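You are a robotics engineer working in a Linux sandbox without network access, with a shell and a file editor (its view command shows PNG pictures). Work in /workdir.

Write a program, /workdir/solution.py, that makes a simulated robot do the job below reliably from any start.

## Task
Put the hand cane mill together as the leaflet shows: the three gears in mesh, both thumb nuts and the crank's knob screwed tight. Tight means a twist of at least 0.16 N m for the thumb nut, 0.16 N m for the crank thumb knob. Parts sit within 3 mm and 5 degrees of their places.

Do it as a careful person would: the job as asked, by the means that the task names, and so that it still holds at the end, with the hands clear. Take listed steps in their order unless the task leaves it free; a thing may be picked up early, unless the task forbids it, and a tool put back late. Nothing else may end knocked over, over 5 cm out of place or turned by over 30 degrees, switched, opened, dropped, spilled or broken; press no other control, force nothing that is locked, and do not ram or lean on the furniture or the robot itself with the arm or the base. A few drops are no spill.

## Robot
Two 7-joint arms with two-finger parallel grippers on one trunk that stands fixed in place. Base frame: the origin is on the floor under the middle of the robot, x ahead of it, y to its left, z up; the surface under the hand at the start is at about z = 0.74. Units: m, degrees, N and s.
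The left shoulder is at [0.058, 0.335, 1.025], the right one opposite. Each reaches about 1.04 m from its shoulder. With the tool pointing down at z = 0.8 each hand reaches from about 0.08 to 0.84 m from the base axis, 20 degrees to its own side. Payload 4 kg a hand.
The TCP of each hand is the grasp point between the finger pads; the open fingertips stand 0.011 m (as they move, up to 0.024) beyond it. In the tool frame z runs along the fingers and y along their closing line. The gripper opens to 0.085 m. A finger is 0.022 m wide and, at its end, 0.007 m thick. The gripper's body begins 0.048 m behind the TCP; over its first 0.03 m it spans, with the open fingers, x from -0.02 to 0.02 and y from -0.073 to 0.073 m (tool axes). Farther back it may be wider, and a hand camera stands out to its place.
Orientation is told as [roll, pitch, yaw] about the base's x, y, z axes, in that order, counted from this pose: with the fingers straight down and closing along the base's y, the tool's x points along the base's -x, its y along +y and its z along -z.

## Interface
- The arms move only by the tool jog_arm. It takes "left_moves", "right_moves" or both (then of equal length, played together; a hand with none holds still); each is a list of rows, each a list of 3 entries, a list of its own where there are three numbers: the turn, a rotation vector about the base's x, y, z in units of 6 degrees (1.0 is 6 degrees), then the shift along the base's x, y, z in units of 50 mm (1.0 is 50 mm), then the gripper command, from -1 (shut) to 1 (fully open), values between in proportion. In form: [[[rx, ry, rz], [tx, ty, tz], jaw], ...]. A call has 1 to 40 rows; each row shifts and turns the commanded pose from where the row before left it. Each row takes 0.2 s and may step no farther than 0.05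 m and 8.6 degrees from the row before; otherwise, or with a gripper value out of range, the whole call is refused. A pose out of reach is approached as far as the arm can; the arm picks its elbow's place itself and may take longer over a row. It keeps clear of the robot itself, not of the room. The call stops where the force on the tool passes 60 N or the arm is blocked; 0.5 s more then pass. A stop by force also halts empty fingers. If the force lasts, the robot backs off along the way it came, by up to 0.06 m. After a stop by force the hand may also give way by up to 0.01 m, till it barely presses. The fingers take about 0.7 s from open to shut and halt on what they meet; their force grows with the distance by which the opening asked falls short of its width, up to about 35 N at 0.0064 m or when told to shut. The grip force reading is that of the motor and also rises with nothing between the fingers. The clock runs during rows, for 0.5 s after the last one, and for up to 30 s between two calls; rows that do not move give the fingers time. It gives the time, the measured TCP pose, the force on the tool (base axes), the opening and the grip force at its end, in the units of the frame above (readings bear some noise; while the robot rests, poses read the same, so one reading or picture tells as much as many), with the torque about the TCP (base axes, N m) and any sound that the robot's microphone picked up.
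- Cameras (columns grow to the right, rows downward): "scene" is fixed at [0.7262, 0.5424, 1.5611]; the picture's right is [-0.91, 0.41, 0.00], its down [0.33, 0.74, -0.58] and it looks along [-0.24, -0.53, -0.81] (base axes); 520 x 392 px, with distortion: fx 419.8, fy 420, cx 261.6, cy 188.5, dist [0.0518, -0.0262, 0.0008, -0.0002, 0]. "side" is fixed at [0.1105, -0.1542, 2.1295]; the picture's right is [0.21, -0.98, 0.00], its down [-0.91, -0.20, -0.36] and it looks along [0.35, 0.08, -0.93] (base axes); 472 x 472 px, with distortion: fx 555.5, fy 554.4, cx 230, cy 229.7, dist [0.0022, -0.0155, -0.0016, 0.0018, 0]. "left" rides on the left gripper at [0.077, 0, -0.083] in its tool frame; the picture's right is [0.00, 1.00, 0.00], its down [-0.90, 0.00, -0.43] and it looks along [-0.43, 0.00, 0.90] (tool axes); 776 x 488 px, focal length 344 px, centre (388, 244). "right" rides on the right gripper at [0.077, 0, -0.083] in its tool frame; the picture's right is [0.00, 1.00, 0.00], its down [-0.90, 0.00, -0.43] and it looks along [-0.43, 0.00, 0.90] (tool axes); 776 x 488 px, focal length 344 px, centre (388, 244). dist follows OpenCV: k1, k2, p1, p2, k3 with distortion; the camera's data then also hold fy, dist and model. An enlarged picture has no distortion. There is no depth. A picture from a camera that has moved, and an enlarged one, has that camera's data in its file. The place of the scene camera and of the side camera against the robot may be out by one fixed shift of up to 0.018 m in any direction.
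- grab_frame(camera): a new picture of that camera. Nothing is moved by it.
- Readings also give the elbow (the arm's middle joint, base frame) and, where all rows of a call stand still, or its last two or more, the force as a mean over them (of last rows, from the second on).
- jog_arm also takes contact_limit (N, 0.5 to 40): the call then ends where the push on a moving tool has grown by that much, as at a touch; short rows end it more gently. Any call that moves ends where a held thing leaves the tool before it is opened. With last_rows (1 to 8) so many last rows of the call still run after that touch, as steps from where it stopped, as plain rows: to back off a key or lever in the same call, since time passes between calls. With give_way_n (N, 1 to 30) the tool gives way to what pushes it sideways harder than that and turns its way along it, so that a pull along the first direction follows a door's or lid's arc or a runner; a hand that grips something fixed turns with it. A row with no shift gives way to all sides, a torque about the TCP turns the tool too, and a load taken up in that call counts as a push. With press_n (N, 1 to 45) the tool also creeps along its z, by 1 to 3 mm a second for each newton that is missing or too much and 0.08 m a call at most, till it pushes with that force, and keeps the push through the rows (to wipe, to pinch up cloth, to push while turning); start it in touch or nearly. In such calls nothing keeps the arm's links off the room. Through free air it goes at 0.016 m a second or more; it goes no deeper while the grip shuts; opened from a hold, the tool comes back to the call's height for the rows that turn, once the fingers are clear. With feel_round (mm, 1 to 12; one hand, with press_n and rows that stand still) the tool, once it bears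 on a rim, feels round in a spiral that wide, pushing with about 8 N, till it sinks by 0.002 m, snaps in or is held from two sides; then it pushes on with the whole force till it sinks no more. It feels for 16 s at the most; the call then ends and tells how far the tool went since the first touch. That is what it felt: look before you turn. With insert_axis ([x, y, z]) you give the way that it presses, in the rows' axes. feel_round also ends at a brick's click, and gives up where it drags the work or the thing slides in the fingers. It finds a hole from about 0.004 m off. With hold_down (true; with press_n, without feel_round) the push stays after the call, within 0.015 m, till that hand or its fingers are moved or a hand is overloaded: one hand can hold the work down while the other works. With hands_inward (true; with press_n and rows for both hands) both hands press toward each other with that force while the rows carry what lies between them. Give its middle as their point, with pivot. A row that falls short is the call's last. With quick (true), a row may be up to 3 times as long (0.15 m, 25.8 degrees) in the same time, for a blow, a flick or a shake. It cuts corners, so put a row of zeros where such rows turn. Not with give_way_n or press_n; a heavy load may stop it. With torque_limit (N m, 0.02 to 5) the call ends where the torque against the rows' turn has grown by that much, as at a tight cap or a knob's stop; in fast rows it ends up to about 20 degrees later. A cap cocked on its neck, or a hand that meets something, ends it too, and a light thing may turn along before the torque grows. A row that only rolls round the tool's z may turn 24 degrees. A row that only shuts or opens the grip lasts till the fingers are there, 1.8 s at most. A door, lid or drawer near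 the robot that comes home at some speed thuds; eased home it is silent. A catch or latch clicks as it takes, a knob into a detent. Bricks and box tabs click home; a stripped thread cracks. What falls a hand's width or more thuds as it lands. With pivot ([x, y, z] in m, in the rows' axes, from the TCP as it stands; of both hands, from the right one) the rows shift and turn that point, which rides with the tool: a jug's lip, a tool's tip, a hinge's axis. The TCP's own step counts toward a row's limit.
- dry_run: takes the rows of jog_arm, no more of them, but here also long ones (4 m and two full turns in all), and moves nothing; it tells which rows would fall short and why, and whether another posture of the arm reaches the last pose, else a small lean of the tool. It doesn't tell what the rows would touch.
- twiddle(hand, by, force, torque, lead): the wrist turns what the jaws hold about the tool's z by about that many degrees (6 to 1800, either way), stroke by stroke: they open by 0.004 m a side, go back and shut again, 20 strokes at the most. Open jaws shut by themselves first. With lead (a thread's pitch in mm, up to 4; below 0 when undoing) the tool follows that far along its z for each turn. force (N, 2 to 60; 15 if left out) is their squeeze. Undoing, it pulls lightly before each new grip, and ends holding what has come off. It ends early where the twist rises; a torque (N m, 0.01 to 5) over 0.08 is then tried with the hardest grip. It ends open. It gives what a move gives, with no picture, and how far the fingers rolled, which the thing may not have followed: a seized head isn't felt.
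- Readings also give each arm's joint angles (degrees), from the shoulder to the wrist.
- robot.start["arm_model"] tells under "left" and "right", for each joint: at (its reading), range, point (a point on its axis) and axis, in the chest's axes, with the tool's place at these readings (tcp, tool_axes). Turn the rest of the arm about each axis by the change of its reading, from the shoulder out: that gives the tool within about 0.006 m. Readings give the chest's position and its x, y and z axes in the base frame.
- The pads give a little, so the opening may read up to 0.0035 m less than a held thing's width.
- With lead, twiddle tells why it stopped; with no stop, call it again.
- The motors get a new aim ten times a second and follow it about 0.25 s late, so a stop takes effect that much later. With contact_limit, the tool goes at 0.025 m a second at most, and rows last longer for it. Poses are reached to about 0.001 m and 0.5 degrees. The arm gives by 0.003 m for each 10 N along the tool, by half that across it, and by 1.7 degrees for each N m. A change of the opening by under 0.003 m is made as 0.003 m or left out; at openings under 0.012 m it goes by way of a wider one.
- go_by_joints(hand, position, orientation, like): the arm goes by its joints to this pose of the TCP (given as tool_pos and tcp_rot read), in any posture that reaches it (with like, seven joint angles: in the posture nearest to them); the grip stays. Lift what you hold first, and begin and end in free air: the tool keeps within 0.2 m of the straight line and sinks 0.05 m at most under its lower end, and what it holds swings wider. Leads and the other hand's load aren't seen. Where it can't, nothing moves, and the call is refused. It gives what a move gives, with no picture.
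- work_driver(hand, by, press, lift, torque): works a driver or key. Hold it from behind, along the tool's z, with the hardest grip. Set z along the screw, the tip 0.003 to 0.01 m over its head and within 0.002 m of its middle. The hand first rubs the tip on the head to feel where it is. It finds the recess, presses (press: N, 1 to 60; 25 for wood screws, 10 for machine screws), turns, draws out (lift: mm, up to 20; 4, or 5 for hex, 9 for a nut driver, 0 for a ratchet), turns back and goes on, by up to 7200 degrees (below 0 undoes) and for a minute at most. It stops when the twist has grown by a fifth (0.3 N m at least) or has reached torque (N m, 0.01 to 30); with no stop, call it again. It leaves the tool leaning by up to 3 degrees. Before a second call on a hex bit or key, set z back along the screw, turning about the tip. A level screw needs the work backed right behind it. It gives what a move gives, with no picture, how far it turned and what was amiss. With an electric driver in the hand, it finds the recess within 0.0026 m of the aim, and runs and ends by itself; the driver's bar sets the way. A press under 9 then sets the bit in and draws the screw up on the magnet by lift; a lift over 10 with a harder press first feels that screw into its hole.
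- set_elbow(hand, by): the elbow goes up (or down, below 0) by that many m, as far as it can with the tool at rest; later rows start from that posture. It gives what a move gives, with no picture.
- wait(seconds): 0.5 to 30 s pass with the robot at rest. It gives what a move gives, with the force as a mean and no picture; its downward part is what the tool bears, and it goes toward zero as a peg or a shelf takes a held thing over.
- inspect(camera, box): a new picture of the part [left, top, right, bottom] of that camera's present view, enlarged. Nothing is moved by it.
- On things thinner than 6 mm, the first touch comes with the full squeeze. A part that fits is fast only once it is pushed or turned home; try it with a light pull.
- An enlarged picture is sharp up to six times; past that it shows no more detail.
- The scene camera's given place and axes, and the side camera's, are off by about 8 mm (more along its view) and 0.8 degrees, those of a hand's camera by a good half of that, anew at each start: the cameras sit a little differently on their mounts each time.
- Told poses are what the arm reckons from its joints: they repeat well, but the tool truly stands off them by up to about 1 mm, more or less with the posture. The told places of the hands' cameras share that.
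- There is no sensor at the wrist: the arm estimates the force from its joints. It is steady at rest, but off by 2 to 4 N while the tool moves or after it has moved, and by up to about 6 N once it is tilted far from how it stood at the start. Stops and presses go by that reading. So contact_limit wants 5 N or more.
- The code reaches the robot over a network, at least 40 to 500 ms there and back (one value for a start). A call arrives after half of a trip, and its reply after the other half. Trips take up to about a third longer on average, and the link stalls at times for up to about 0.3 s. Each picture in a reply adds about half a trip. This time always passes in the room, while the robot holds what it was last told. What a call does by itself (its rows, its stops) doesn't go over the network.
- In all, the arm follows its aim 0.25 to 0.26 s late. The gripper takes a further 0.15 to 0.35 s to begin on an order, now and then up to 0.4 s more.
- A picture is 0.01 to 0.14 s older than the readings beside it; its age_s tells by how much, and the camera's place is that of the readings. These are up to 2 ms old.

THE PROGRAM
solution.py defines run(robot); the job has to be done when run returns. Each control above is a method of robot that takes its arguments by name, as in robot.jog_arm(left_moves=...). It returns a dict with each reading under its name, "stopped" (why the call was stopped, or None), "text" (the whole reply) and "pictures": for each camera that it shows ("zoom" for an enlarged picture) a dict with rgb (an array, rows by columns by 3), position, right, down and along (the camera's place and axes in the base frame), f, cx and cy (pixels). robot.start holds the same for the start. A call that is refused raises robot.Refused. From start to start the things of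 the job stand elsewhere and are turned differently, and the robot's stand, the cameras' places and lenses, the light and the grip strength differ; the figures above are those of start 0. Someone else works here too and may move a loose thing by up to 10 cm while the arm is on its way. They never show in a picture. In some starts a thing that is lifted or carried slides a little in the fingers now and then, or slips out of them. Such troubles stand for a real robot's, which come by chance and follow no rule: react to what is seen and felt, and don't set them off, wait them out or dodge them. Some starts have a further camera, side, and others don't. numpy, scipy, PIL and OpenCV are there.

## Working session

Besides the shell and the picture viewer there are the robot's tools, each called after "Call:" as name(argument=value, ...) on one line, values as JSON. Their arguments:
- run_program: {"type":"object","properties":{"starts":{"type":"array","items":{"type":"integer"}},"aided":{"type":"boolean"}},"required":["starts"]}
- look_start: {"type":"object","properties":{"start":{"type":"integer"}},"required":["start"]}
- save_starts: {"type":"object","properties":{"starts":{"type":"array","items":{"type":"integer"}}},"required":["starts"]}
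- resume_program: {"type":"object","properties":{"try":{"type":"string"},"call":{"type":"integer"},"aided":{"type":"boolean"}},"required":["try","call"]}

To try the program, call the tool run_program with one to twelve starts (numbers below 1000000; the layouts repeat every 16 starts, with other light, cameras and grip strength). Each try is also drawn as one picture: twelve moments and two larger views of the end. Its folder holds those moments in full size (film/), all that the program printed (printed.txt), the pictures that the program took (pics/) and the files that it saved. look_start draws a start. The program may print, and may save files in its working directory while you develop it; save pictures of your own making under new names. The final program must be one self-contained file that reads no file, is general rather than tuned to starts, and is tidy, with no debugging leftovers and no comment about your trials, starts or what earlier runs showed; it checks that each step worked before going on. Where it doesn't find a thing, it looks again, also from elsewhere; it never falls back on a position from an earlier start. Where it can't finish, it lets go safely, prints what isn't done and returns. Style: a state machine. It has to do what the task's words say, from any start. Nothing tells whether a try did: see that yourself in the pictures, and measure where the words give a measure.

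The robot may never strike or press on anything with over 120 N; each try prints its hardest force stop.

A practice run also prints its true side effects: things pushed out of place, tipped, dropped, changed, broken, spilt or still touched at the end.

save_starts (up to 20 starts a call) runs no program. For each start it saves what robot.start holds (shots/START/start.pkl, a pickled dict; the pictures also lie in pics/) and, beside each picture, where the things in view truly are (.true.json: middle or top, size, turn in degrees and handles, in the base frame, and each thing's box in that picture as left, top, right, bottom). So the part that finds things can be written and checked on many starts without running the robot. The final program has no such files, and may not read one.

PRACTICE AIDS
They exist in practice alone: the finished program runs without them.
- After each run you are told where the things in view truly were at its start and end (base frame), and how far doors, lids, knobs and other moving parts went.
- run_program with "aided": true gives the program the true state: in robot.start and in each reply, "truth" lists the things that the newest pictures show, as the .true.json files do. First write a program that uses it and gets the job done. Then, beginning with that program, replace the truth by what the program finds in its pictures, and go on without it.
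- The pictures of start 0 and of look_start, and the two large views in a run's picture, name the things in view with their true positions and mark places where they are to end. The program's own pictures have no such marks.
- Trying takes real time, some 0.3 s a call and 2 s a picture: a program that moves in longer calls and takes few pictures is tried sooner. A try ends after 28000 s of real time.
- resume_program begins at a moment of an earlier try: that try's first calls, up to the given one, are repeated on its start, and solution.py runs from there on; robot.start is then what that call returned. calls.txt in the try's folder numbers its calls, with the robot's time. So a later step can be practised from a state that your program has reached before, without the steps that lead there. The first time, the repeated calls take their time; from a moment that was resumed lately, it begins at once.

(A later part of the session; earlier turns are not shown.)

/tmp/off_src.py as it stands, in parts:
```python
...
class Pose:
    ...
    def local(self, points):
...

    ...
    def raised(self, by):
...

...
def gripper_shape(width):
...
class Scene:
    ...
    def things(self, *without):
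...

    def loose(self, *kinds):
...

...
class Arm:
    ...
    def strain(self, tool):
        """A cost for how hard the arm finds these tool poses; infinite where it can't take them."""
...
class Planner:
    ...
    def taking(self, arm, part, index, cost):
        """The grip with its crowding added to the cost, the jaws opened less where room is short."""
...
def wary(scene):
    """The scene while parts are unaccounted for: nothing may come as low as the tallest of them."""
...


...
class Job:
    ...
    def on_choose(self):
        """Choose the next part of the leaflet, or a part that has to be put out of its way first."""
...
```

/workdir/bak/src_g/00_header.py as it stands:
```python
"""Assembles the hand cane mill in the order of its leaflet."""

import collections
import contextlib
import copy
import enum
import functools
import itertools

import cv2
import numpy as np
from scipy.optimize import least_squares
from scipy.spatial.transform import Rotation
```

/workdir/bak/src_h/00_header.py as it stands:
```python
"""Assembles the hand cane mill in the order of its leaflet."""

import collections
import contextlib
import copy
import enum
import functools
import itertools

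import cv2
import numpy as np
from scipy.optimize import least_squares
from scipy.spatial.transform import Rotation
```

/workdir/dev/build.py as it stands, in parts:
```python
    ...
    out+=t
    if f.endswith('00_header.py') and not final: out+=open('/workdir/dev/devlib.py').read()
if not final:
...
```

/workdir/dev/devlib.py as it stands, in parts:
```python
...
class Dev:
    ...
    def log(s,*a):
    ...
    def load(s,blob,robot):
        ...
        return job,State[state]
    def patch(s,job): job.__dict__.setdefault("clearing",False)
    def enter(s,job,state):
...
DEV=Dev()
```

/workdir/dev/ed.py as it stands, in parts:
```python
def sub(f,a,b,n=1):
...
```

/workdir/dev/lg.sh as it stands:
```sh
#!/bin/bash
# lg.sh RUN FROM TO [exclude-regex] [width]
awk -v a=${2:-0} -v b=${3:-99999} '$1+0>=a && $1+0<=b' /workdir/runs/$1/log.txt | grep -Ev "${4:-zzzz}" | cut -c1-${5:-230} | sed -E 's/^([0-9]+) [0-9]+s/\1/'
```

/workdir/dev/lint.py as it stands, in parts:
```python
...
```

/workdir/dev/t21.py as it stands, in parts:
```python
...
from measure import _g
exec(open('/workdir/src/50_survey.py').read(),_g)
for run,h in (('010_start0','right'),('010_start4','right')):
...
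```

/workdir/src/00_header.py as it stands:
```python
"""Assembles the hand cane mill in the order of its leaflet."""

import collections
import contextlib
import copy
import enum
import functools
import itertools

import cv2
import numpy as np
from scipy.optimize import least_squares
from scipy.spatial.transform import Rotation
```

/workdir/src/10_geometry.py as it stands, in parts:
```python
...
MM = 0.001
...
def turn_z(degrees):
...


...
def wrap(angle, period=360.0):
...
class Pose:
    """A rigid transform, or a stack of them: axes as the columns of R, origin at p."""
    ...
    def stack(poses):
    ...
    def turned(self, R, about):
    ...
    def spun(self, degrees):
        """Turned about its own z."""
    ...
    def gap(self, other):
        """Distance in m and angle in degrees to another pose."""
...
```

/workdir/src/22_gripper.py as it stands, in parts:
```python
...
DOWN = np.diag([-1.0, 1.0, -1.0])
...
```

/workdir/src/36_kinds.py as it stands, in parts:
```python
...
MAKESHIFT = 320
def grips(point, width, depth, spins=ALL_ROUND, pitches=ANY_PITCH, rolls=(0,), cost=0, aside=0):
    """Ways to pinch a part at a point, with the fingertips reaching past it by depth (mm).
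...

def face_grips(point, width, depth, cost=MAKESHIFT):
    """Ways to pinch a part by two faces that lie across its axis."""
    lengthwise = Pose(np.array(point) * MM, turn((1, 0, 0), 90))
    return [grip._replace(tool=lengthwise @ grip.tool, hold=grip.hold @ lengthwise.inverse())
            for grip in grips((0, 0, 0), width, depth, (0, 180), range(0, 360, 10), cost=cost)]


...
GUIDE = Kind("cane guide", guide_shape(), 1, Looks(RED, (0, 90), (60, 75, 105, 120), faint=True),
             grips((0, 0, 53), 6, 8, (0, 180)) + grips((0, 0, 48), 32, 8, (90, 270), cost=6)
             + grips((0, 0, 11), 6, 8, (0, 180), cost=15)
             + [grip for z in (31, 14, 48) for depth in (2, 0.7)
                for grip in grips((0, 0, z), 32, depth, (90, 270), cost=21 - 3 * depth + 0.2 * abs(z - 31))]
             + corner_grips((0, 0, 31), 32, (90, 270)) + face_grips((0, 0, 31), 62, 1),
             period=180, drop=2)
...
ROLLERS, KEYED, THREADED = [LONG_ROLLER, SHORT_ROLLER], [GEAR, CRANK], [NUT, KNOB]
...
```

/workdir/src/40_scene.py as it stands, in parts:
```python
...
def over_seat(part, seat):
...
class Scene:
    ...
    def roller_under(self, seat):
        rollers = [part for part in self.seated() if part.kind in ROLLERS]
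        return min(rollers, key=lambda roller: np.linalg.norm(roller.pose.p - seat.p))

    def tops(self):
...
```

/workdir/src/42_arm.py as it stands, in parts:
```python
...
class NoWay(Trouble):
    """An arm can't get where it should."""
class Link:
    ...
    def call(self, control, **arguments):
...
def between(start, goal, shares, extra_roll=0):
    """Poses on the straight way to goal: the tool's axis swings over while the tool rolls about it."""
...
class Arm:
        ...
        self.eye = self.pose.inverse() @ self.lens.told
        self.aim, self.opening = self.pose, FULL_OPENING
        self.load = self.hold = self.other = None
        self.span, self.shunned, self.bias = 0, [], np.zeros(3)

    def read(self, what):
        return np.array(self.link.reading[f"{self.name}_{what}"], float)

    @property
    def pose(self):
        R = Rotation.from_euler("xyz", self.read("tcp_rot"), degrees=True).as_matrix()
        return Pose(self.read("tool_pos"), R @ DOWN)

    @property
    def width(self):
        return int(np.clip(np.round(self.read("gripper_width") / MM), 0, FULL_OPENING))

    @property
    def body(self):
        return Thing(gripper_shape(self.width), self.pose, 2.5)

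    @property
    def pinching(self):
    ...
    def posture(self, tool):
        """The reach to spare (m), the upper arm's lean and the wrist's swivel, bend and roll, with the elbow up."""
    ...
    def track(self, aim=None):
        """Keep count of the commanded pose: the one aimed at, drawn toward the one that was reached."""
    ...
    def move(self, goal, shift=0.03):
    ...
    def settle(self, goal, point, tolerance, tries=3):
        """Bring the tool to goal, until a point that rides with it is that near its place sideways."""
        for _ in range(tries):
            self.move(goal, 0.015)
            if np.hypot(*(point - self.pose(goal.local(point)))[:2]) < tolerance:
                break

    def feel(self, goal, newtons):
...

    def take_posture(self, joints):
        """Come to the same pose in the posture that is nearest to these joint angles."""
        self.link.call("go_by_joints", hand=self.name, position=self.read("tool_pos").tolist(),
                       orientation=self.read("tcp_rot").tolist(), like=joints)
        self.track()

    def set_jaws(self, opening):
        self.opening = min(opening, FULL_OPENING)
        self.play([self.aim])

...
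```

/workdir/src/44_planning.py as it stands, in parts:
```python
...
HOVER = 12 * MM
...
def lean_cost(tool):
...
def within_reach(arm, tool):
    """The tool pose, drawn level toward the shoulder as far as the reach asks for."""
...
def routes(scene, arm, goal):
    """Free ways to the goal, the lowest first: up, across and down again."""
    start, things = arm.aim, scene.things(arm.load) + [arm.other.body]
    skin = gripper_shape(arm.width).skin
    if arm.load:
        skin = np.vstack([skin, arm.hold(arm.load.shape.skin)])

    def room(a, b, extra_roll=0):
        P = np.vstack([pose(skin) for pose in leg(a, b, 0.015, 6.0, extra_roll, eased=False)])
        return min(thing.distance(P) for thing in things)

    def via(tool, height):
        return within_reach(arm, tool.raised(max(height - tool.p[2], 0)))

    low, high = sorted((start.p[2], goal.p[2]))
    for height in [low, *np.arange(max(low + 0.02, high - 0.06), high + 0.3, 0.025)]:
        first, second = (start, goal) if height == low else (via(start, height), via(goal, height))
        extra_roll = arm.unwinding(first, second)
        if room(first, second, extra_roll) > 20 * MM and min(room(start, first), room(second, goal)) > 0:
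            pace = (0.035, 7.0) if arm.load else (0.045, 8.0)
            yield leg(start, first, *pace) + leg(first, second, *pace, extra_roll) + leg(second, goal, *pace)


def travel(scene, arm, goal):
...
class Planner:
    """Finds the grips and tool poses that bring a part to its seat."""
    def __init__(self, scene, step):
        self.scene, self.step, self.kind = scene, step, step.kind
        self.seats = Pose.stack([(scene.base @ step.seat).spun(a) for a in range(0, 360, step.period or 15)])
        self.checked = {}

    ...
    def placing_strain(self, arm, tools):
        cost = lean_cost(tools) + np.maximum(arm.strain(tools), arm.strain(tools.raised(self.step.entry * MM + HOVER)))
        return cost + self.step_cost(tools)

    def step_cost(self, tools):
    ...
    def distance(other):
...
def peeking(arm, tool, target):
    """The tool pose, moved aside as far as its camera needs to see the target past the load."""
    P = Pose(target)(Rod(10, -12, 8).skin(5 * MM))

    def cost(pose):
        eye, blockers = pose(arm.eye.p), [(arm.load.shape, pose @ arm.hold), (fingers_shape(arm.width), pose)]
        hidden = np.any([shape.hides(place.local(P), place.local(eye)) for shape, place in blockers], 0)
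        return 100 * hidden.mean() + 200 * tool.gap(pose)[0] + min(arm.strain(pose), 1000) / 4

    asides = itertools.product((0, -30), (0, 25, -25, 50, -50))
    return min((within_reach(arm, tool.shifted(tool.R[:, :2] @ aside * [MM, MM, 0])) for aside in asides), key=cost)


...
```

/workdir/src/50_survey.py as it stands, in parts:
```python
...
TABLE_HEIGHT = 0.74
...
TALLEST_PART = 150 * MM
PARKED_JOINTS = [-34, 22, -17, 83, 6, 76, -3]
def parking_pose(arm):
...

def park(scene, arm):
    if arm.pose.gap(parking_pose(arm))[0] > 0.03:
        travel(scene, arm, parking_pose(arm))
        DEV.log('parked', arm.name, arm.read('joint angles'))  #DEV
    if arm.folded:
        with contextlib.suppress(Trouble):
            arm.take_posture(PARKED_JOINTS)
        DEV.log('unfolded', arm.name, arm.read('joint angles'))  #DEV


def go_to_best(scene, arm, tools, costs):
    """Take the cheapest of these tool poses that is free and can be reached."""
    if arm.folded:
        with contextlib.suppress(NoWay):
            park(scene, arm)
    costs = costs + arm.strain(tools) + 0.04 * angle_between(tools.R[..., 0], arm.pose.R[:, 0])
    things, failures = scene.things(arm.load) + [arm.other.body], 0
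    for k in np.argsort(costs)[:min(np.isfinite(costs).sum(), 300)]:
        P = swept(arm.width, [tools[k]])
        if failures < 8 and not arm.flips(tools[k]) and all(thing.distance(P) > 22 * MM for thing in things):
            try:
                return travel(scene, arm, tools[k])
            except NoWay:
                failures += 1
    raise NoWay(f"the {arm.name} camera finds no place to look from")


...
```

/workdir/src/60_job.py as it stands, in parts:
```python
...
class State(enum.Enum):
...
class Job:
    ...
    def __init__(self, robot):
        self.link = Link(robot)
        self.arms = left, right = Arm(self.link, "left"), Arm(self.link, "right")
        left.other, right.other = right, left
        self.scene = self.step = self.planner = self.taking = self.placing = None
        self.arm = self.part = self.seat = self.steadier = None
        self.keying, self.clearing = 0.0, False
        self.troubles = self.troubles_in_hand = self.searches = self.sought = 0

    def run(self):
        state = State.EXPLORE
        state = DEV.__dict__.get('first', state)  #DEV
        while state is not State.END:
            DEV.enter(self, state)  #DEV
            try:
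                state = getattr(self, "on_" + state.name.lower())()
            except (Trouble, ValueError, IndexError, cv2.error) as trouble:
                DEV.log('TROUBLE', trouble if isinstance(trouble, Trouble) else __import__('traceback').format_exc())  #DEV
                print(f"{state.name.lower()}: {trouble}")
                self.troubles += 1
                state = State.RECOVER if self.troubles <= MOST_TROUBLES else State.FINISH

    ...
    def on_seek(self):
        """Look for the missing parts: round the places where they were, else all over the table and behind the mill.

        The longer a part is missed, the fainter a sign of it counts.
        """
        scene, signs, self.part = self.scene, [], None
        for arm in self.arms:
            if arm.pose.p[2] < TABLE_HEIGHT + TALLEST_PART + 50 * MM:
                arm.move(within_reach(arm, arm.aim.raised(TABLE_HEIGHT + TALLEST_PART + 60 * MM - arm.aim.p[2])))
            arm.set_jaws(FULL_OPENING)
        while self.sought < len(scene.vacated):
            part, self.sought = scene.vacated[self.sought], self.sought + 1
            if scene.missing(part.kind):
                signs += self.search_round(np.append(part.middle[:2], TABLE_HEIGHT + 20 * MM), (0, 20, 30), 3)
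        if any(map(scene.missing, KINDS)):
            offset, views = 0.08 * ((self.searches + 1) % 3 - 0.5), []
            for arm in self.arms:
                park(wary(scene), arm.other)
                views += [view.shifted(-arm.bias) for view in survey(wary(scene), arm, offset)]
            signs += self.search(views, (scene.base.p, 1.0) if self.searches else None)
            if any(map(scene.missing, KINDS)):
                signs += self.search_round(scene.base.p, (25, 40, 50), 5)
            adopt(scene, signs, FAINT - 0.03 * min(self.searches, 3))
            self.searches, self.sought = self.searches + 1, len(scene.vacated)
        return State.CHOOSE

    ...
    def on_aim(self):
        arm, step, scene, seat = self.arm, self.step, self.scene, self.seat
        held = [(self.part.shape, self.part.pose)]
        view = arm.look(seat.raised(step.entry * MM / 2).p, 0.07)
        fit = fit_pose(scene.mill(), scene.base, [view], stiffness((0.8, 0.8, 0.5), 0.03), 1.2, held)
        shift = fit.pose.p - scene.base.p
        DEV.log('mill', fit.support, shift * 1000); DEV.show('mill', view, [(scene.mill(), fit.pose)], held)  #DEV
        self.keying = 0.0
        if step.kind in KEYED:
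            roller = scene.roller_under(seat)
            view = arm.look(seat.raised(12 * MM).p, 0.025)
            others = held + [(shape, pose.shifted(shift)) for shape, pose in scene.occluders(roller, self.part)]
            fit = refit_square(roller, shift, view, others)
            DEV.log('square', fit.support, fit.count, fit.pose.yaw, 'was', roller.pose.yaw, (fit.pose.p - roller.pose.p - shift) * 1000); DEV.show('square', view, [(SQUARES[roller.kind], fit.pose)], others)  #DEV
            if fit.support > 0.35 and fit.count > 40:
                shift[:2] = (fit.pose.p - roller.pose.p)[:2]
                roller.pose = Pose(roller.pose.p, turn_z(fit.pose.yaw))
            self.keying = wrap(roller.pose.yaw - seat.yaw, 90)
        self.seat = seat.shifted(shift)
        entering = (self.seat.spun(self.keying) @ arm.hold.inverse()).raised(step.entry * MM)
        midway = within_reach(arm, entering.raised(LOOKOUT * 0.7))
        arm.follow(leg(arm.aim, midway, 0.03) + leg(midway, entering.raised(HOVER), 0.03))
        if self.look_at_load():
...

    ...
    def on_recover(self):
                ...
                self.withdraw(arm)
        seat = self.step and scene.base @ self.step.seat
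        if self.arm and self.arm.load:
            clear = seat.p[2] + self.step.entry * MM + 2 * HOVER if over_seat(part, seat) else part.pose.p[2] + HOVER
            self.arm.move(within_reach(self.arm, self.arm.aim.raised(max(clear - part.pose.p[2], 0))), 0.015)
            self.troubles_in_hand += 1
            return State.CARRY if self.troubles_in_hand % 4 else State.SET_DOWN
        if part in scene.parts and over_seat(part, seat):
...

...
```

```bash
cd /workdir; dev/lg.sh 027_start183 1085 1215 'held|refit|exam|search|identify' 220 | head -80; grep -h "parked" runs/02[257]_start*/log.txt | sed -E 's/.*parked (left|right) \[(.*)\]/\1 \2/' | python3 -c "
import sys,numpy as np
P=np.array([-34, 22, -17, 83, 6, 76, -3]);D={'left':[],'right':[]}
for l in sys.stdin:
    a=l.split(); D[a[0]].append(np.abs(np.array(a[1:],float)-P).max())
for k,v in D.items(): print(k,len(v),np.percentile(v,[10,50,75,90,97,100]))
"
```

```text
1087 parked left [-63.40 51.50 -93.90 82.20 51.90 97.70 -42.90]
1098 parked right [-16.80 20.50 7.70 84.30 -2.80 75.30 4.60]
1103 parked right [-17.10 20.70 7.20 84.00 -2.50 75.60 4.50]
1135 found brass gear 0.42 [546.48 -422.67 762.14] tilt 144.22
1135 found mill crank 0.38 [613.27 -498.95 774.34] tilt 0.26
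1135 == CHOOSE  cpu 1813
1135 plan brass gear left cost 152.08 width 54 64 lean 64.89 at [546.48 -422.67 762.14] tilt 144.22
1135 == EXAMINE brass gear cpu 1818
1137 parked right [-39.40 22.80 -25.40 83.20 9.70 76.00 -6.60]
1146    squares brass gear [0.79 0.11 0.10]
1146 plan brass gear left cost 156.69 width 54 64 lean 67.46 at [546.42 -423.98 763.00] tilt 141.91
1146 == TAKE brass gear cpu 1823
1153 shut 53.60 [34.60] [0.41 0.52 0.46] [-1.40 -0.80 0.20]
1155 == CARRY brass gear cpu 1823
1155 placing inf 0
1155 == PASS brass gear cpu 1823
1155 meeting 5.56 22 [477.43 29.14 873.89] [-0.00 -0.97 -0.26] [-0.00 0.97 -0.26]
1166 shut 21.60 [34.50] [0.57 -0.10 0.43] [-0.30 -3.20 1.70]
1169    dry left hand would fall short: row 18, 19, 20 (row 18: joint 5, 7 at its end (1 is at the shoulder); short by 0.014 m and 4.0 degrees; another posture of the arm reaches the last pose)
1170    dry left hand would fall short: row 20, 21, 22 (row 20: joint 5, 7 at its end (1 is at the shoulder); short by 0.013 m and 4.0 degrees; another posture of the arm reaches the last pose)
1171    dry left hand would fall short: row 21, 22, 23 (row 21: joint 5, 7 at its end (1 is at the shoulder); short by 0.013 m and 4.0 degrees; another posture of the arm reaches the last pose)
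1171 TROUBLE the left arm finds no way there
1171 == RECOVER brass gear cpu 1824
1174 == CARRY brass gear cpu 1824
1174 placing 0.72 0.00
1175    dry left hand would fall short: row 18, 19, 20 (row 18: joint 5, 7 at its end (1 is at the shoulder); short by 0.014 m and 4.0 degrees; another posture of the arm reaches the last pose)
1176    dry left hand would fall short: row 20, 21, 22 (row 20: joint 5, 7 at its end (1 is at the shoulder); short by 0.013 m and 4.0 degrees; another posture of the arm reaches the last pose)
1177    dry left hand would fall short: row 21, 22, 23 (row 21: joint 5, 7 at its end (1 is at the shoulder); short by 0.013 m and 4.0 degrees; another posture of the arm reaches the last pose)
1177 TROUBLE the left arm finds no way there
1177 == RECOVER brass gear cpu 1824
1180 == CARRY brass gear cpu 1824
1180 placing 0.72 0.00
1181    dry left hand would fall short: row 18, 19, 20 (row 18: joint 5, 7 at its end (1 is at the shoulder); short by 0.014 m and 4.0 degrees; another posture of the arm reaches the last pose)
1182    dry left hand would fall short: row 20, 21, 22 (row 20: joint 5, 7 at its end (1 is at the shoulder); short by 0.013 m and 4.0 degrees; another posture of the arm reaches the last pose)
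1183    dry left hand would fall short: row 21, 22, 23 (row 21: joint 5, 7 at its end (1 is at the shoulder); short by 0.013 m and 4.0 degrees; another posture of the arm reaches the last pose)
1183 TROUBLE the left arm finds no way there
1183 == RECOVER brass gear cpu 1824
1186 == CARRY brass gear cpu 1824
1186 placing 0.72 0.00
1187    dry left hand would fall short: row 18, 19, 20 (row 18: joint 5, 7 at its end (1 is at the shoulder); short by 0.014 m and 4.0 degrees; another posture of the arm reaches the last pose)
1188    dry left hand would fall short: row 20, 21, 22 (row 20: joint 5, 7 at its end (1 is at the shoulder); short by 0.013 m and 4.0 degrees; another posture of the arm reaches the last pose)
1189    dry left hand would fall short: row 21, 22, 23 (row 21: joint 5, 7 at its end (1 is at the shoulder); short by 0.013 m and 4.0 degrees; another posture of the arm reaches the last pose)
1189 TROUBLE the left arm finds no way there
1189 == RECOVER brass gear cpu 1824
1192 == SET_DOWN brass gear cpu 1824
1193    dry left hand would fall short: row 18, 19, 20 (row 18: joint 5, 7 at its end (1 is at the shoulder); short by 0.014 m and 4.0 degrees; another posture of the arm reaches the last pose)
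1194    dry left hand would fall short: row 20, 21, 22 (row 20: joint 5, 7 at its end (1 is at the shoulder); short by 0.013 m and 4.0 degrees; another posture of the arm reaches the last pose)
1195    dry left hand would fall short: row 21, 22, 23 (row 21: joint 5, 7 at its end (1 is at the shoulder); short by 0.013 m and 4.0 degrees; another posture of the arm reaches the last pose)
1195 TROUBLE the left arm finds no way there
1195 == RECOVER brass gear cpu 1824
1198 == CARRY brass gear cpu 1824
1198 placing 0.72 0.00
1199    dry left hand would fall short: row 18, 19, 20 (row 18: joint 5, 7 at its end (1 is at the shoulder); short by 0.014 m and 4.0 degrees; another posture of the arm reaches the last pose)
1200    dry left hand would fall short: row 20, 21, 22 (row 20: joint 5, 7 at its end (1 is at the shoulder); short by 0.013 m and 4.0 degrees; another posture of the arm reaches the last pose)
1201    dry left hand would fall short: row 21, 22, 23 (row 21: joint 5, 7 at its end (1 is at the shoulder); short by 0.013 m and 4.0 degrees; another posture of the arm reaches the last pose)
1201 TROUBLE the left arm finds no way there
1201 == RECOVER brass gear cpu 1824
1204 == CARRY brass gear cpu 1824
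1204 placing 0.72 0.00
1205    dry left hand would fall short: row 18, 19, 20 (row 18: joint 5, 7 at its end (1 is at the shoulder); short by 0.014 m and 4.0 degrees; another posture of the arm reaches the last pose)
1206    dry left hand would fall short: row 20, 21, 22 (row 20: joint 5, 7 at its end (1 is at the shoulder); short by 0.013 m and 4.0 degrees; another posture of the arm reaches the last pose)
1207    dry left hand would fall short: row 21, 22, 23 (row 21: joint 5, 7 at its end (1 is at the shoulder); short by 0.013 m and 4.0 degrees; another posture of the arm reaches the last pose)
1207 TROUBLE the left arm finds no way there
1207 == RECOVER brass gear cpu 1824
1210 == CARRY brass gear cpu 1824
1210 placing 0.72 0.00
1211    dry left hand would fall short: row 18, 19, 20 (row 18: joint 5, 7 at its end (1 is at the shoulder); short by 0.014 m and 4.0 degrees; another posture of the arm reaches the last pose)
1212    dry left hand would fall short: row 20, 21, 22 (row 20: joint 5, 7 at its end (1 is at the shoulder); short by 0.013 m and 4.0 degrees; another posture of the arm reaches the last pose)
1213    dry left hand would fall short: row 21, 22, 23 (row 21: joint 5, 7 at its end (1 is at the shoulder); short by 0.013 m and 4.0 degrees; another posture of the arm reaches the last pose)
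1213 TROUBLE the left arm finds no way there
1213 == RECOVER brass gear cpu 1825
left 279 [  7.44   33.3    66.25  172.98  176.866 178.3  ]
right 292 [  5.3    24.1    38.65   63.6    90.793 154.2  ]
```

```bash
cd /workdir/dev; cat t64.py; cat ed.py; cat > e70.py <<'EOF'
from ed import *
# arm
sub('42_arm.py','''    @property
    def pinching(self):''','''    @property
    def skin(self):
        """Points all over the gripper and its load, in the tool's frame."""
        return np.vstack([gripper_shape(self.width).skin] + ([self.hold(self.load.shape.skin)] if self.load else []))

    @property
    def pinching(self):''')
between('42_arm.py','''    def take_posture(self, joints):''','''    def set_jaws''','''    def go_by_joints(self, goal, joints):
        """Swing to the goal, in the posture that is nearest to these joint angles."""
        orientation = Rotation.from_matrix(goal.R @ DOWN).as_euler("xyz", degrees=True)
        self.link.call("go_by_joints", hand=self.name, position=goal.p.tolist(), orientation=orientation.tolist(),
                       like=joints)
        self.track()

''')
sub('42_arm.py','''            if np.hypot(*(point - self.pose(goal.local(point)))[:2]) < tolerance:
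                break
''','''            off = np.hypot(*(point - self.pose(goal.local(point)))[:2])
            if off < tolerance:
                break
        if off > 2.5 * MM:
            self.shunned.append(goal)
            raise NoWay(f"the {self.name} arm falls short")
''')
# routes
sub('44_planning.py','''    start, things = arm.aim, scene.things(arm.load) + [arm.other.body]
    skin = gripper_shape(arm.width).skin
    if arm.load:
        skin = np.vstack([skin, arm.hold(arm.load.shape.skin)])
''','''    start, skin, things = arm.aim, arm.skin, scene.things(arm.load) + [arm.other.body]
''')
sub('44_planning.py','''        return min(thing.distance(P) for thing in things)

    def via''','''        return np.array([thing.distance(P) for thing in things])

    def via''')
sub('44_planning.py','''    low, high = sorted((start.p[2], goal.p[2]))
''','''    low, high = sorted((start.p[2], goal.p[2]))
    leaving = np.minimum(room(start, start) - MM, 0)
''')
sub('44_planning.py','''        if room(first, second, extra_roll) > 20 * MM and min(room(start, first), room(second, goal)) > 0:
''','''        if (all(room(first, second, extra_roll) > 20 * MM) and all(room(start, first) > leaving)
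                and all(room(second, goal) > 0)):
''')
# parking
between('50_survey.py','''def park(scene, arm):''','''def go_to_best''','''def rise(arm, clearance):
    """Lift the hand and its load this far above the tallest part."""
    lack = TABLE_HEIGHT + TALLEST_PART + clearance - arm.pose(arm.skin)[:, 2].min()
    if lack > 0:
        arm.move(within_reach(arm, arm.aim.raised(lack)))


def park(scene, arm):
    """Bring the arm aside, in its usual posture."""
    goal = parking_pose(arm)
    if arm.pose.gap(goal)[0] > 0.03:
        try:
            travel(scene, arm, goal)
        except NoWay:
            rise(arm, 110 * MM)
            arm.go_by_joints(goal, PARKED_JOINTS)
        DEV.log('parked', arm.name, arm.read('joint angles'))  #DEV
    if np.abs(arm.read("joint angles") - PARKED_JOINTS).max() > 45:
        with contextlib.suppress(Trouble):
            arm.go_by_joints(goal, PARKED_JOINTS)
        DEV.log('unfolded', arm.name, arm.read('joint angles'))  #DEV


''')
sub('50_survey.py','''    if arm.folded:
        with contextlib.suppress(NoWay):
            park(scene, arm)
''','''    if arm.folded:
        park(scene, arm)
''')
sub('60_job.py','''            if arm.pose.p[2] < TABLE_HEIGHT + TALLEST_PART + 50 * MM:
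                arm.move(within_reach(arm, arm.aim.raised(TABLE_HEIGHT + TALLEST_PART + 60 * MM - arm.aim.p[2])))
''','''            rise(arm, 35 * MM)
''')
sub('60_job.py','''        self.keying, self.clearing = 0.0, False
''','''        self.keying, self.clearing, self.stuck = 0.0, False, False
''')
sub('60_job.py','''                self.troubles += 1
                state = State.RECOVER''','''                self.troubles, self.stuck = self.troubles + 1, isinstance(trouble, NoWay)
                state = State.RECOVER''')
EOF
python3 e70.py; grep -n "stuck" ../src/60_job.py; grep -n "def between" -A8 ed.py; sed -i 's/def patch(s,job): job.__dict__.setdefault("clearing",False)/def patch(s,job): job.__dict__.setdefault("clearing",False); job.__dict__.setdefault("stuck",False)/' devlib.py
```

```text
import time; t0=time.time()
from off import *
print('import',time.time()-t0,{k.name:len(k.grips) for k in KINDS})
def go(run,call,kind):
    job=state(run,call); scene=job.scene
    if len(scene.loose(kind))+sum(p.kind is kind for p in scene.seated())<kind.count: scene.parts.append(scene.vacated.pop())
    t=time.time()
    try: st=job.on_choose()
    except Trouble as e: print(run,e); return
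    g=job.taking.grip; print(run,st,g.cost,'t %.0f'%(time.time()-t))
    arm=job.arm; part=job.part; arm.load=part; arm.hold=g.hold; arm.span=g.width
    p=job.planner.placing(arm,part,g.hold,g.width); m=job.planner.meeting(arm,part,g.hold,g.width); s=setting_down(scene,arm)
    print('   placing',p.cost,'meeting',m and (m.cost,m.grip.width,m.grip.cost),'down',s.cost,s.tool and (s.tool@g.hold).tilt,'t %.0f'%(time.time()-t))
go('025_start170',474,BUSH); go('025_start160',953,CRANK); go('025_start171',745,NUT); go('025_start175',662,NUT); go('025_start164',293,SHORT_ROLLER)
def sub(f,a,b,n=1):
    f='/workdir/src/'+f if not f.startswith('/') else f
    t=open(f).read(); assert t.count(a)>=1,(f,a); open(f,'w').write(t.replace(a,b) if n==0 else t.replace(a,b,n))
def between(f,a,b,new):
    f='/workdir/src/'+f; t=open(f).read(); i=t.index(a); j=t.index(b,i) if b else len(t); open(f,'w').write(t[:i]+new+t[j:])
40:        self.keying, self.clearing, self.stuck = 0.0, False, False
53:                self.troubles, self.stuck = self.troubles + 1, isinstance(trouble, NoWay)
4:def between(f,a,b,new):
5-    f='/workdir/src/'+f; t=open(f).read(); i=t.index(a); j=t.index(b,i) if b else len(t); open(f,'w').write(t[:i]+new+t[j:])
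```

```bash
cd /workdir/dev; sed -n 1,110p ../src/10_geometry.py; cat > e71.py <<'EOF'
from ed import *
sub('40_scene.py','''        return min(rollers, key=lambda roller: np.linalg.norm(roller.pose.p - seat.p))
''','''        return min(rollers, key=lambda roller: np.linalg.norm(roller.pose.p - seat.p), default=None)

    def keying(self, seat):
        """The turn from its seat with which a square bore meets the roller under it."""
        roller = self.roller_under(seat)
        return wrap(roller.pose.yaw - seat.yaw, 90) if roller else 0.0
''')
sub('44_planning.py','''        self.seats = Pose.stack([(scene.base @ step.seat).spun(a) for a in range(0, 360, step.period or 15)])
''','''        self.seat = scene.base @ step.seat
        self.seats = Pose.stack([self.seat.spun(a) for a in range(0, 360, step.period or 15)])
        self.keying = scene.keying(self.seat) if step.kind in KEYED else 0.0
''')
sub('44_planning.py','''        cost = lean_cost(tools) + np.maximum(arm.strain(tools), arm.strain(tools.raised(self.step.entry * MM + HOVER)))
        return cost + self.step_cost(tools)
''','''        entering = tools.turned(turn_z(self.keying), self.seat.p).raised(self.step.entry * MM + HOVER)
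        return lean_cost(tools) + np.maximum(arm.strain(tools), arm.strain(entering)) + self.step_cost(tools)
''')
sub('60_job.py','''self.keying = wrap(roller.pose.yaw - seat.yaw, 90)''','''self.keying = scene.keying(seat)''')
sub('60_job.py','''        seat = self.step and scene.base @ self.step.seat
        if self.arm and self.arm.load:
            clear = seat.p[2] + self.step.entry * MM + 2 * HOVER if over_seat(part, seat) else part.pose.p[2] + HOVER
            self.arm.move(within_reach(self.arm, self.arm.aim.raised(max(clear - part.pose.p[2], 0))), 0.015)
            self.troubles_in_hand += 1
''','''        seat, loaded = self.step and scene.base @ self.step.seat, self.arm and self.arm.load
        if loaded:
            clear = seat.p[2] + self.step.entry * MM + 2 * HOVER if over_seat(part, seat) else part.pose.p[2] + HOVER
            self.arm.move(within_reach(self.arm, self.arm.aim.raised(max(clear - part.pose.p[2], 0))), 0.015)
        for arm in self.arms if self.stuck else ():
            park(wary(scene), arm)
        if loaded:
            self.troubles_in_hand += 1
''')
sub('devlib' and '/workdir/dev/devlib.py','''def patch(s,job): ''','''def patch(s,job): job.planner=job.planner and Planner(job.scene,job.step); ''')
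EOF
python3 e71.py; cd ..; dev/lg.sh 027_start186 95 135 'held|refit|exam|identify' 220 | head -40
```

```text
# ---------------------------------------------------------------- geometry

MM = 0.001
UP = np.array([0.0, 0.0, 1.0])


def unit(v):
    v = np.asarray(v, float)
    return v / np.maximum(np.linalg.norm(v, axis=-1, keepdims=True), 1e-12)


def turn(axis, degrees):
    return Rotation.from_rotvec(unit(axis) * np.radians(degrees)).as_matrix()


def turn_z(degrees):
    return turn(UP, degrees)


def rotvec(R):
    """A rotation as a vector whose length is its angle in degrees."""
    return Rotation.from_matrix(R).as_rotvec(degrees=True)


def dot(a, b):
    return (a * b).sum(-1)


def angle_between(a, b):
    return np.degrees(np.arccos(np.clip(dot(unit(a), unit(b)), -1, 1)))


def shortest_turn(a, b):
    """The smallest rotation that takes direction a to direction b."""
    axis = np.cross(a, b)
    if np.linalg.norm(axis) < 1e-9:
        axis = np.cross(a, [1, 0.3, 0.1])
    return turn(axis, angle_between(a, b))


def wrap(angle, period=360.0):
    return (angle + period / 2) % period - period / 2


class Pose:
    """A rigid transform, or a stack of them: axes as the columns of R, origin at p."""

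    def __init__(self, p=(0, 0, 0), R=None):
        self.p = np.array(p, float)
        self.R = np.eye(3) if R is None else np.array(R, float)

    @staticmethod
    def stack(poses):
        return Pose([pose.p for pose in poses], [pose.R for pose in poses])

    def __getitem__(self, index):
        return Pose(self.p[index], self.R[index])

    def __matmul__(self, other):
        return Pose((self.R @ other.p[..., None])[..., 0] + self.p, self.R @ other.R)

    def __call__(self, points):
        return np.asarray(points) @ self.R.T + self.p

    def local(self, points):
        return (np.asarray(points) - self.p) @ self.R

    def inverse(self):
        R = np.swapaxes(self.R, -1, -2)
        return Pose(-(R @ self.p[..., None])[..., 0], R)

    def shifted(self, by):
        return Pose(self.p + by, self.R)

    def raised(self, by):
        return self.shifted(UP * by)

    def backed(self, by):
        """Drawn back along its own z."""
        return self.shifted(-self.axis * by)

    def turned(self, R, about):
        return Pose(R @ (self.p - about) + about, R @ self.R)

    def spun(self, degrees):
        """Turned about its own z."""
        return Pose(self.p, self.R @ turn_z(degrees))

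    def gap(self, other):
        """Distance in m and angle in degrees to another pose."""
        return np.array([np.linalg.norm(other.p - self.p), np.linalg.norm(rotvec(other.R @ self.R.T))])

    @property
    def axis(self):
        return self.R[..., 2]

    @property
    def yaw(self):
        return np.degrees(np.arctan2(self.R[1, 0], self.R[0, 0]))

    @property
    def tilt(self):
        return angle_between(self.axis, UP)


def at_mm(x=0.0, y=0.0, z=0.0, yaw=0.0):
    return Pose(np.array([x, y, z]) * MM, turn_z(yaw))


def slab_span(origin, ray, low, high):
99 shut 6.00 [37.10] [0.41 -0.23 -0.48] [-0.50 1.50 2.30]
101 == CARRY cane guide cpu 70
101 placing 7.86 0.00
102 DROP cane guide CARRY at [693.38 -32.48 927.89] base [677.72 -130.28 769.63]
103    SOUND heard thud
104 == RECOVER cane guide cpu 70
108 == SEEK cane guide cpu 70
112 parked left [-18.00 20.50 6.20 84.00 -2.40 75.40 4.70]
121   search cane guide lying [0.74 0.56 0.37 0.25 0.08 0.01 0.00 0.00] cpu 72
121 found cane guide 0.74 [731.44 -0.07 750.27] tilt 89.91
121 == CHOOSE  cpu 72
121 TROUBLE no grip is found for the cane guide
121 == RECOVER cane guide cpu 75
123 == SEEK cane guide cpu 75
134   search cane guide lying [0.46 0.40 0.10 0.01 0.00 0.00 0.00 0.00] cpu 76
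134 found cane guide 0.46 [731.40 0.32 751.12] tilt 89.99
134 == CHOOSE  cpu 77
134 TROUBLE no grip is found for the cane guide
134 == RECOVER cane guide cpu 79
```

```bash
cd /workdir/dev; python3 - <<'EOF'
from ed import *
sub('10_geometry.py','return Pose(R @ (self.p - about) + about, R @ self.R)','return Pose((self.p - about) @ R.T + about, R @ self.R)')
sub('36_kinds.py','''def face_grips(point, width, depth, cost=MAKESHIFT):''','''def face_grips(point, width, depth, cost=MAKESHIFT, asides=(0,)):''')
sub('36_kinds.py','''            for grip in grips((0, 0, 0), width, depth, (0, 180), range(0, 360, 10), cost=cost)]''','''            for aside in asides
            for grip in grips((0, 0, 0), width, depth, (0, 180), range(0, 360, 10), cost=cost, aside=aside)]''')
sub('36_kinds.py','''face_grips((0, 0, 31), 62, 1),''','''face_grips((0, 0, 31), 62, 1, asides=(0, -8, 8, -16, 16)),''')
EOF
cat > t71.py <<'EOF'
import time; t0=time.time()
from off import *
job=state('027_start186',121); scene=job.scene
g=scene.loose(GUIDE)[0]; print(scene.base.local(g.middle)*1000, scene.base.R.T@g.pose.R)
t=time.time()
try:
    st=job.on_choose(); gr=job.taking.grip; print(st,gr.cost,gr.width,(g.pose@gr.tool).axis,time.time()-t)
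except Trouble as e: print(e)
EOF
python3 t71.py
```

```text
Traceback (most recent call last):
  File "/workdir/dev/t71.py", line 4, in <module>
    g=scene.loose(GUIDE)[0]; print(scene.base.local(g.middle)*1000, scene.base.R.T@g.pose.R)
      ~~~~~~~~~~~~~~~~~~^^^
IndexError: list index out of range
```

```bash
cd /workdir/dev; sed -i 's/^g=scene.loose(GUIDE)\[0\]/scene.parts.append(scene.vacated.pop()); g=scene.loose(GUIDE)[0]/' t71.py; python3 t71.py
```

```text
[ 53.575 130.278 -19.357] [[ 0.135 -0.001  0.991]
 [ 0.991  0.002 -0.135]
 [-0.002  1.     0.002]]
121 0s plan cane guide left cost 662.15 width 62 72 lean 50.10 at [731.44 -0.07 750.27] tilt 89.91
State.EXAMINE 320 62 [-0.104 -0.76  -0.641] 2.678924083709717
```

```bash
cd /workdir/dev; python3 - <<'EOF'
from ed import *
sub('36_kinds.py','asides=(0, -8, 8, -16, 16)','asides=(0, -8, 8)')
EOF
python3 t71.py; python3 t64.py 2>&1 | tail -15
```

```text
[ 53.575 130.278 -19.357] [[ 0.135 -0.001  0.991]
 [ 0.991  0.002 -0.135]
 [-0.002  1.     0.002]]
121 0s plan cane guide left cost 662.15 width 62 72 lean 50.10 at [731.44 -0.07 750.27] tilt 89.91
State.EXAMINE 320 62 [-0.104 -0.76  -0.641] 2.4206430912017822
474 0s plan bronze bush left cost 399.94 width 20 30 lean 32.14 at [686.20 -6.49 759.90] tilt 69.94
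025_start170 State.EXAMINE 320 t 12
   placing inf meeting (np.float64(17.15490814543299), 28, 0) down 40.058157793720675 89.99999999999999 t 13
953 0s plan mill crank right cost 439.09 width 7 17 lean 2.74 at [622.83 -349.15 759.59] tilt 89.64
025_start160 State.EXAMINE 320 t 2
   placing inf meeting (np.float64(70.11556191077982), 18, 40) down 156.9462309459511 89.63829479750706 t 2
745 0s plan thumb nut right cost 310.51 width 30 40 lean 0.10 at [610.67 -250.61 856.67] tilt 179.90
025_start171 State.EXAMINE 8 t 2
   placing inf meeting None down 50.318829021996514 180.0 t 2
662 0s plan thumb nut left cost 218.87 width 30 40 lean 15.03 at [632.08 -151.31 777.28] tilt 179.95
025_start175 State.EXAMINE 8 t 4
   placing inf meeting (np.float64(36.21490449870245), 30, 0) down 63.714140262429844 180.0 t 5
293 0s plan short roller left cost 77.32 width 44 54 lean 24.10 at [650.52 -220.89 793.51] tilt 95.92
025_start164 State.EXAMINE 6 t 5
   placing inf meeting (np.float64(12.245926503994703), 14, 0) down 95.13936470617276 89.99999999999999 t 8
```

```bash
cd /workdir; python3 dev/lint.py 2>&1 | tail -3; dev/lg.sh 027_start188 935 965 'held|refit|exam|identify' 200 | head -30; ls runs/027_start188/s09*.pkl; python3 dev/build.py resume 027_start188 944
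```

```text
once __matmul__
once __call__
["# seat: the part's place on the base; entry: how far above it (mm) the part first meets the mill;", '# period: the turn about its axis after which the seat is the same (0 where any turn will do).']
935 == CARRY crank thumb knob cpu 328
935 placing 6.35 0.00
935 == STEADY crank thumb knob cpu 328
941 steady 31.00 [-0.00 -0.98 -0.17] [0.00 0.17 -0.98] [2.30 1.30 4.00]
941 == CARRY crank thumb knob cpu 328
941 placing 6.35 0.00
942 DROP crank thumb knob CARRY at [683.68 -256.66 961.83] base [677.77 -179.43 768.92]
943    SOUND heard thud
944 == RECOVER crank thumb knob cpu 328
950 == SEEK crank thumb knob cpu 328
953 TROUBLE the left arm finds no way there
953 == RECOVER crank thumb knob cpu 329
955 == CHOOSE  cpu 329
955 == SEEK crank thumb knob cpu 329
959 parked right [-28.50 21.00 -9.20 83.70 3.40 75.40 -0.80]
959 TROUBLE the left camera finds no place to look from
959 == RECOVER crank thumb knob cpu 330
961 == CHOOSE  cpu 330
961 == SEEK crank thumb knob cpu 330
963 TROUBLE the left camera finds no place to look from
963 == RECOVER crank thumb knob cpu 332
965 == CHOOSE  cpu 332
965 == SEEK crank thumb knob cpu 332
runs/027_start188/s0902.pkl
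runs/027_start188/s0905.pkl
runs/027_start188/s0909.pkl
runs/027_start188/s0914.pkl
runs/027_start188/s0916.pkl
runs/027_start188/s0917.pkl
runs/027_start188/s0926.pkl
runs/027_start188/s0935.pkl
runs/027_start188/s0941.pkl
runs/027_start188/s0944.pkl
runs/027_start188/s0950.pkl
runs/027_start188/s0953.pkl
runs/027_start188/s0955.pkl
runs/027_start188/s0959.pkl
runs/027_start188/s0961.pkl
runs/027_start188/s0963.pkl
runs/027_start188/s0965.pkl
runs/027_start188/s0967.pkl
runs/027_start188/s0969.pkl
runs/027_start188/s0971.pkl
runs/027_start188/s0973.pkl
runs/027_start188/s0975.pkl
runs/027_start188/s0977.pkl
runs/027_start188/s0979.pkl
runs/027_start188/s0981.pkl
runs/027_start188/s0983.pkl
runs/027_start188/s0985.pkl
runs/027_start188/s0987.pkl
runs/027_start188/s0989.pkl
runs/027_start188/s0991.pkl
runs/027_start188/s0993.pkl
runs/027_start188/s0995.pkl
runs/027_start188/s0997.pkl
runs/027_start188/s0999.pkl
2938 lines 147305 bytes
```

Call:
resume_program(try="027_start188", call=944, aided=true)

```text
start 188: the program ran to its end; ended at 2631 s after 80 calls; force stops 0; side effects: none; picture: runs/028_start188/film.png
truly, at the start (base frame, m): bronze bush middle [0.514, 0.195, 0.758], turned 87.0 degrees; long roller middle [0.723, 0.088, 0.815], turned -172.0 degrees; brass gear middle [0.505, -0.267, 0.758], turned -96.0 degrees; bronze bush middle [0.591, 0.239, 0.752], turned 129.0 degrees; short roller middle [0.731, 0.156, 0.803], turned 85.0 degrees; brass gear middle [0.556, -0.464, 0.759], turned 15.0 degrees; bronze bush middle [0.464, -0.004, 0.75], turned -15.0 degrees; short roller middle [0.793, -0.044, 0.803], turned 160.0 degrees; brass gear middle [0.463, -0.434, 0.751], turned 97.0 degrees; cane guide middle [0.668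, 0.02, 0.779], turned -90.0 degrees; mill bridge middle [0.768, -0.445, 0.761], turned -90.0 degrees; spacer sleeve middle [0.843, 0.206, 0.775], turned -159.0 degrees; spacer sleeve middle [0.641, 0.206, 0.783], turned 135.0 degrees; mill crank middle [0.663, -0.399, 0.776], turned -90.0 degrees; thumb nut middle [0.524, -0.1, 0.755], turned 50.0 degrees; thumb nut middle [0.438, -0.335, 0.747], turned -75.0 degrees
truly, at the end (base frame, m): bronze bush middle [0.661, -0.21, 0.768], turned 5.0 degrees; long roller middle [0.697, -0.18, 0.829], turned 176.0 degrees; brass gear middle [0.661, -0.211, 0.863], turned -173.0 degrees; bronze bush middle [0.661, -0.148, 0.768], turned 13.0 degrees; short roller middle [0.661, -0.211, 0.817], turned 8.0 degrees; brass gear middle [0.697, -0.18, 0.863], turned -3.0 degrees; bronze bush middle [0.697, -0.179, 0.768], turned -81.0 degrees; short roller middle [0.662, -0.148, 0.817], turned -153.0 degrees; brass gear middle [0.662, -0.148, 0.863], turned 115.0 degrees; cane guide middle [0.71, -0.13, 0.801], turned 140.0 degrees; mill bridge middle [0.679, -0.179, 0.845], turned -90.0 degrees; spacer sleeve middle [0.679, -0.098, 0.805], turned 159.0 degrees; spacer sleeve middle [0.678, -0.262, 0.805], turned -165.0 degrees; mill crank middle [0.697, -0.184, 0.902], turned -89.0 degrees; thumb nut middle [0.679, -0.262, 0.857], turned -28.0 degrees; thumb nut middle [0.679, -0.098, 0.857], turned 117.0 degrees
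```

```bash
cd /workdir; dev/lg.sh 028_start188 944 1100 'held|refit|exam|identify' 200 | head -60; python3 dev/build.py resume 027_start183 1155
```

```text
944 == RECOVER crank thumb knob cpu 2
950 == SEEK crank thumb knob cpu 3
955 parked left [-55.30 29.90 -54.40 82.50 24.50 80.00 -19.80]
964   search crank thumb knob lying [0.57 0.31 0.19 0.19 0.14 0.14 0.00 0.00] cpu 4
964 found crank thumb knob 0.57 [677.16 -298.32 757.83] tilt 16.21
964 == CHOOSE  cpu 4
964 plan crank thumb knob right cost 17.76 width 30 40 lean 16.21 at [677.16 -298.32 757.83] tilt 16.21
964 == EXAMINE crank thumb knob cpu 4
973 plan crank thumb knob right cost 22.12 width 30 40 lean 15.52 at [677.26 -298.64 758.03] tilt 15.52
973 == TAKE crank thumb knob cpu 5
980 shut 29.90 [44.00] [-0.44 0.55 -0.60] [1.10 1.20 1.30]
982 == CARRY crank thumb knob cpu 6
982 placing 3.17 0.00
982 == STEADY crank thumb knob cpu 6
988 steady 31.00 [-0.00 -0.98 -0.17] [0.00 0.17 -0.98] [3.30 3.30 4.50]
988 == CARRY crank thumb knob cpu 6
988 placing 3.17 0.00
991 == AIM crank thumb knob cpu 6
992 mill 0.48 [1.32 -0.34 -0.16]
994 == INSERT crank thumb knob cpu 7
996 down left 7.05 xy [0.43 0.28] force [-1.20 0.10 5.50]
996 == SCREW crank thumb knob cpu 7
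997    text twiddle fingers rolled: 120.0 | strokes: 2
1000 anew 0.22 29.50 [-0.32 0.70 2.34] [1.80 1.40 1.30]
1001    text twiddle fingers rolled: 770.0 | strokes: 5
1004 anew 0.22 29.50 [-0.41 0.56 0.54] [0.80 0.60 2.90]
1005    text twiddle fingers rolled: 900.0 | strokes: 6
1008 anew 0.42 29.20 [-0.87 0.09 -1.16] [-0.20 0.30 0.50]
1009    text twiddle fingers rolled: 664.0 | strokes: 7 | stopped: the twist at the wrist rose to the torque asked for
1015    text twiddle fingers rolled: 2.0 | strokes: 2 | stopped: the twist at the wrist rose to the torque asked for
1015 == RELEASE crank thumb knob cpu 7
1019 == CHECK crank thumb knob cpu 7
1020 sitting 0.76 181 [0.10 -0.02 0.10] yaw 110.36 higher 0.74 [0.48 -0.61 1.78]
1020 == CHOOSE  cpu 8
1020 == FINISH crank thumb knob cpu 8
1022 parked left [-54.30 28.90 -51.70 82.60 22.70 79.20 -18.10]
1024 parked right [-17.70 20.50 6.70 84.20 -2.60 75.50 4.30]
2938 lines 146990 bytes
```

Call:
resume_program(try="027_start183", call=1155, aided=true)

```text
start 183: the program ran to its end; ended at 2869 s after 127 calls; force stops 0; side effects: none; picture: runs/029_start183/film.png
truly, at the start (base frame, m): bronze bush middle [0.476, 0.082, 0.758], turned 33.0 degrees; long roller middle [0.67, 0.137, 0.807], turned 121.0 degrees; brass gear middle [0.438, -0.404, 0.755], turned 140.0 degrees; bronze bush middle [0.503, -0.011, 0.758], turned 87.0 degrees; short roller middle [0.742, 0.201, 0.762], turned 180.0 degrees; brass gear middle [0.56, -0.627, 0.759], turned 40.0 degrees; bronze bush middle [0.474, -0.061, 0.758], turned -133.0 degrees; short roller middle [0.745, -0.07, 0.803], turned -165.0 degrees; brass gear middle [0.373, -0.545, 0.751], turned -74.0 degrees; cane guide middle [0.618, -0.08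, 0.779], turned -90.0 degrees; mill bridge middle [0.718, -0.545, 0.761], turned -90.0 degrees; spacer sleeve middle [0.7, 0.006, 0.783], turned 126.0 degrees; spacer sleeve middle [0.635, -0.033, 0.783], turned -79.0 degrees; mill crank middle [0.613, -0.499, 0.776], turned -90.0 degrees; thumb nut middle [0.468, -0.282, 0.755], turned -14.0 degrees; thumb nut middle [0.394, -0.168, 0.747], turned 82.0 degrees
truly, at the end (base frame, m): bronze bush middle [0.611, -0.249, 0.768], turned -2.0 degrees; long roller middle [0.647, -0.281, 0.829], turned 86.0 degrees; brass gear middle [0.611, -0.249, 0.863], turned 115.0 degrees; bronze bush middle [0.611, -0.311, 0.768], turned 28.0 degrees; short roller middle [0.611, -0.312, 0.817], turned 93.0 degrees; brass gear middle [0.611, -0.312, 0.863], turned 5.0 degrees; bronze bush middle [0.647, -0.28, 0.768], turned 123.0 degrees; short roller middle [0.611, -0.249, 0.817], turned 117.0 degrees; brass gear middle [0.648, -0.281, 0.863], turned -93.0 degrees; cane guide middle [0.66, -0.23, 0.801], turned 139.0 degrees; mill bridge middle [0.629, -0.28, 0.845], turned -90.0 degrees; spacer sleeve middle [0.629, -0.198, 0.805], turned 162.0 degrees; spacer sleeve middle [0.629, -0.362, 0.805], turned -110.0 degrees; mill crank middle [0.648, -0.285, 0.902], turned -87.0 degrees; thumb nut middle [0.629, -0.362, 0.857], turned -169.0 degrees; thumb nut middle [0.629, -0.198, 0.857], turned -92.0 degrees
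```

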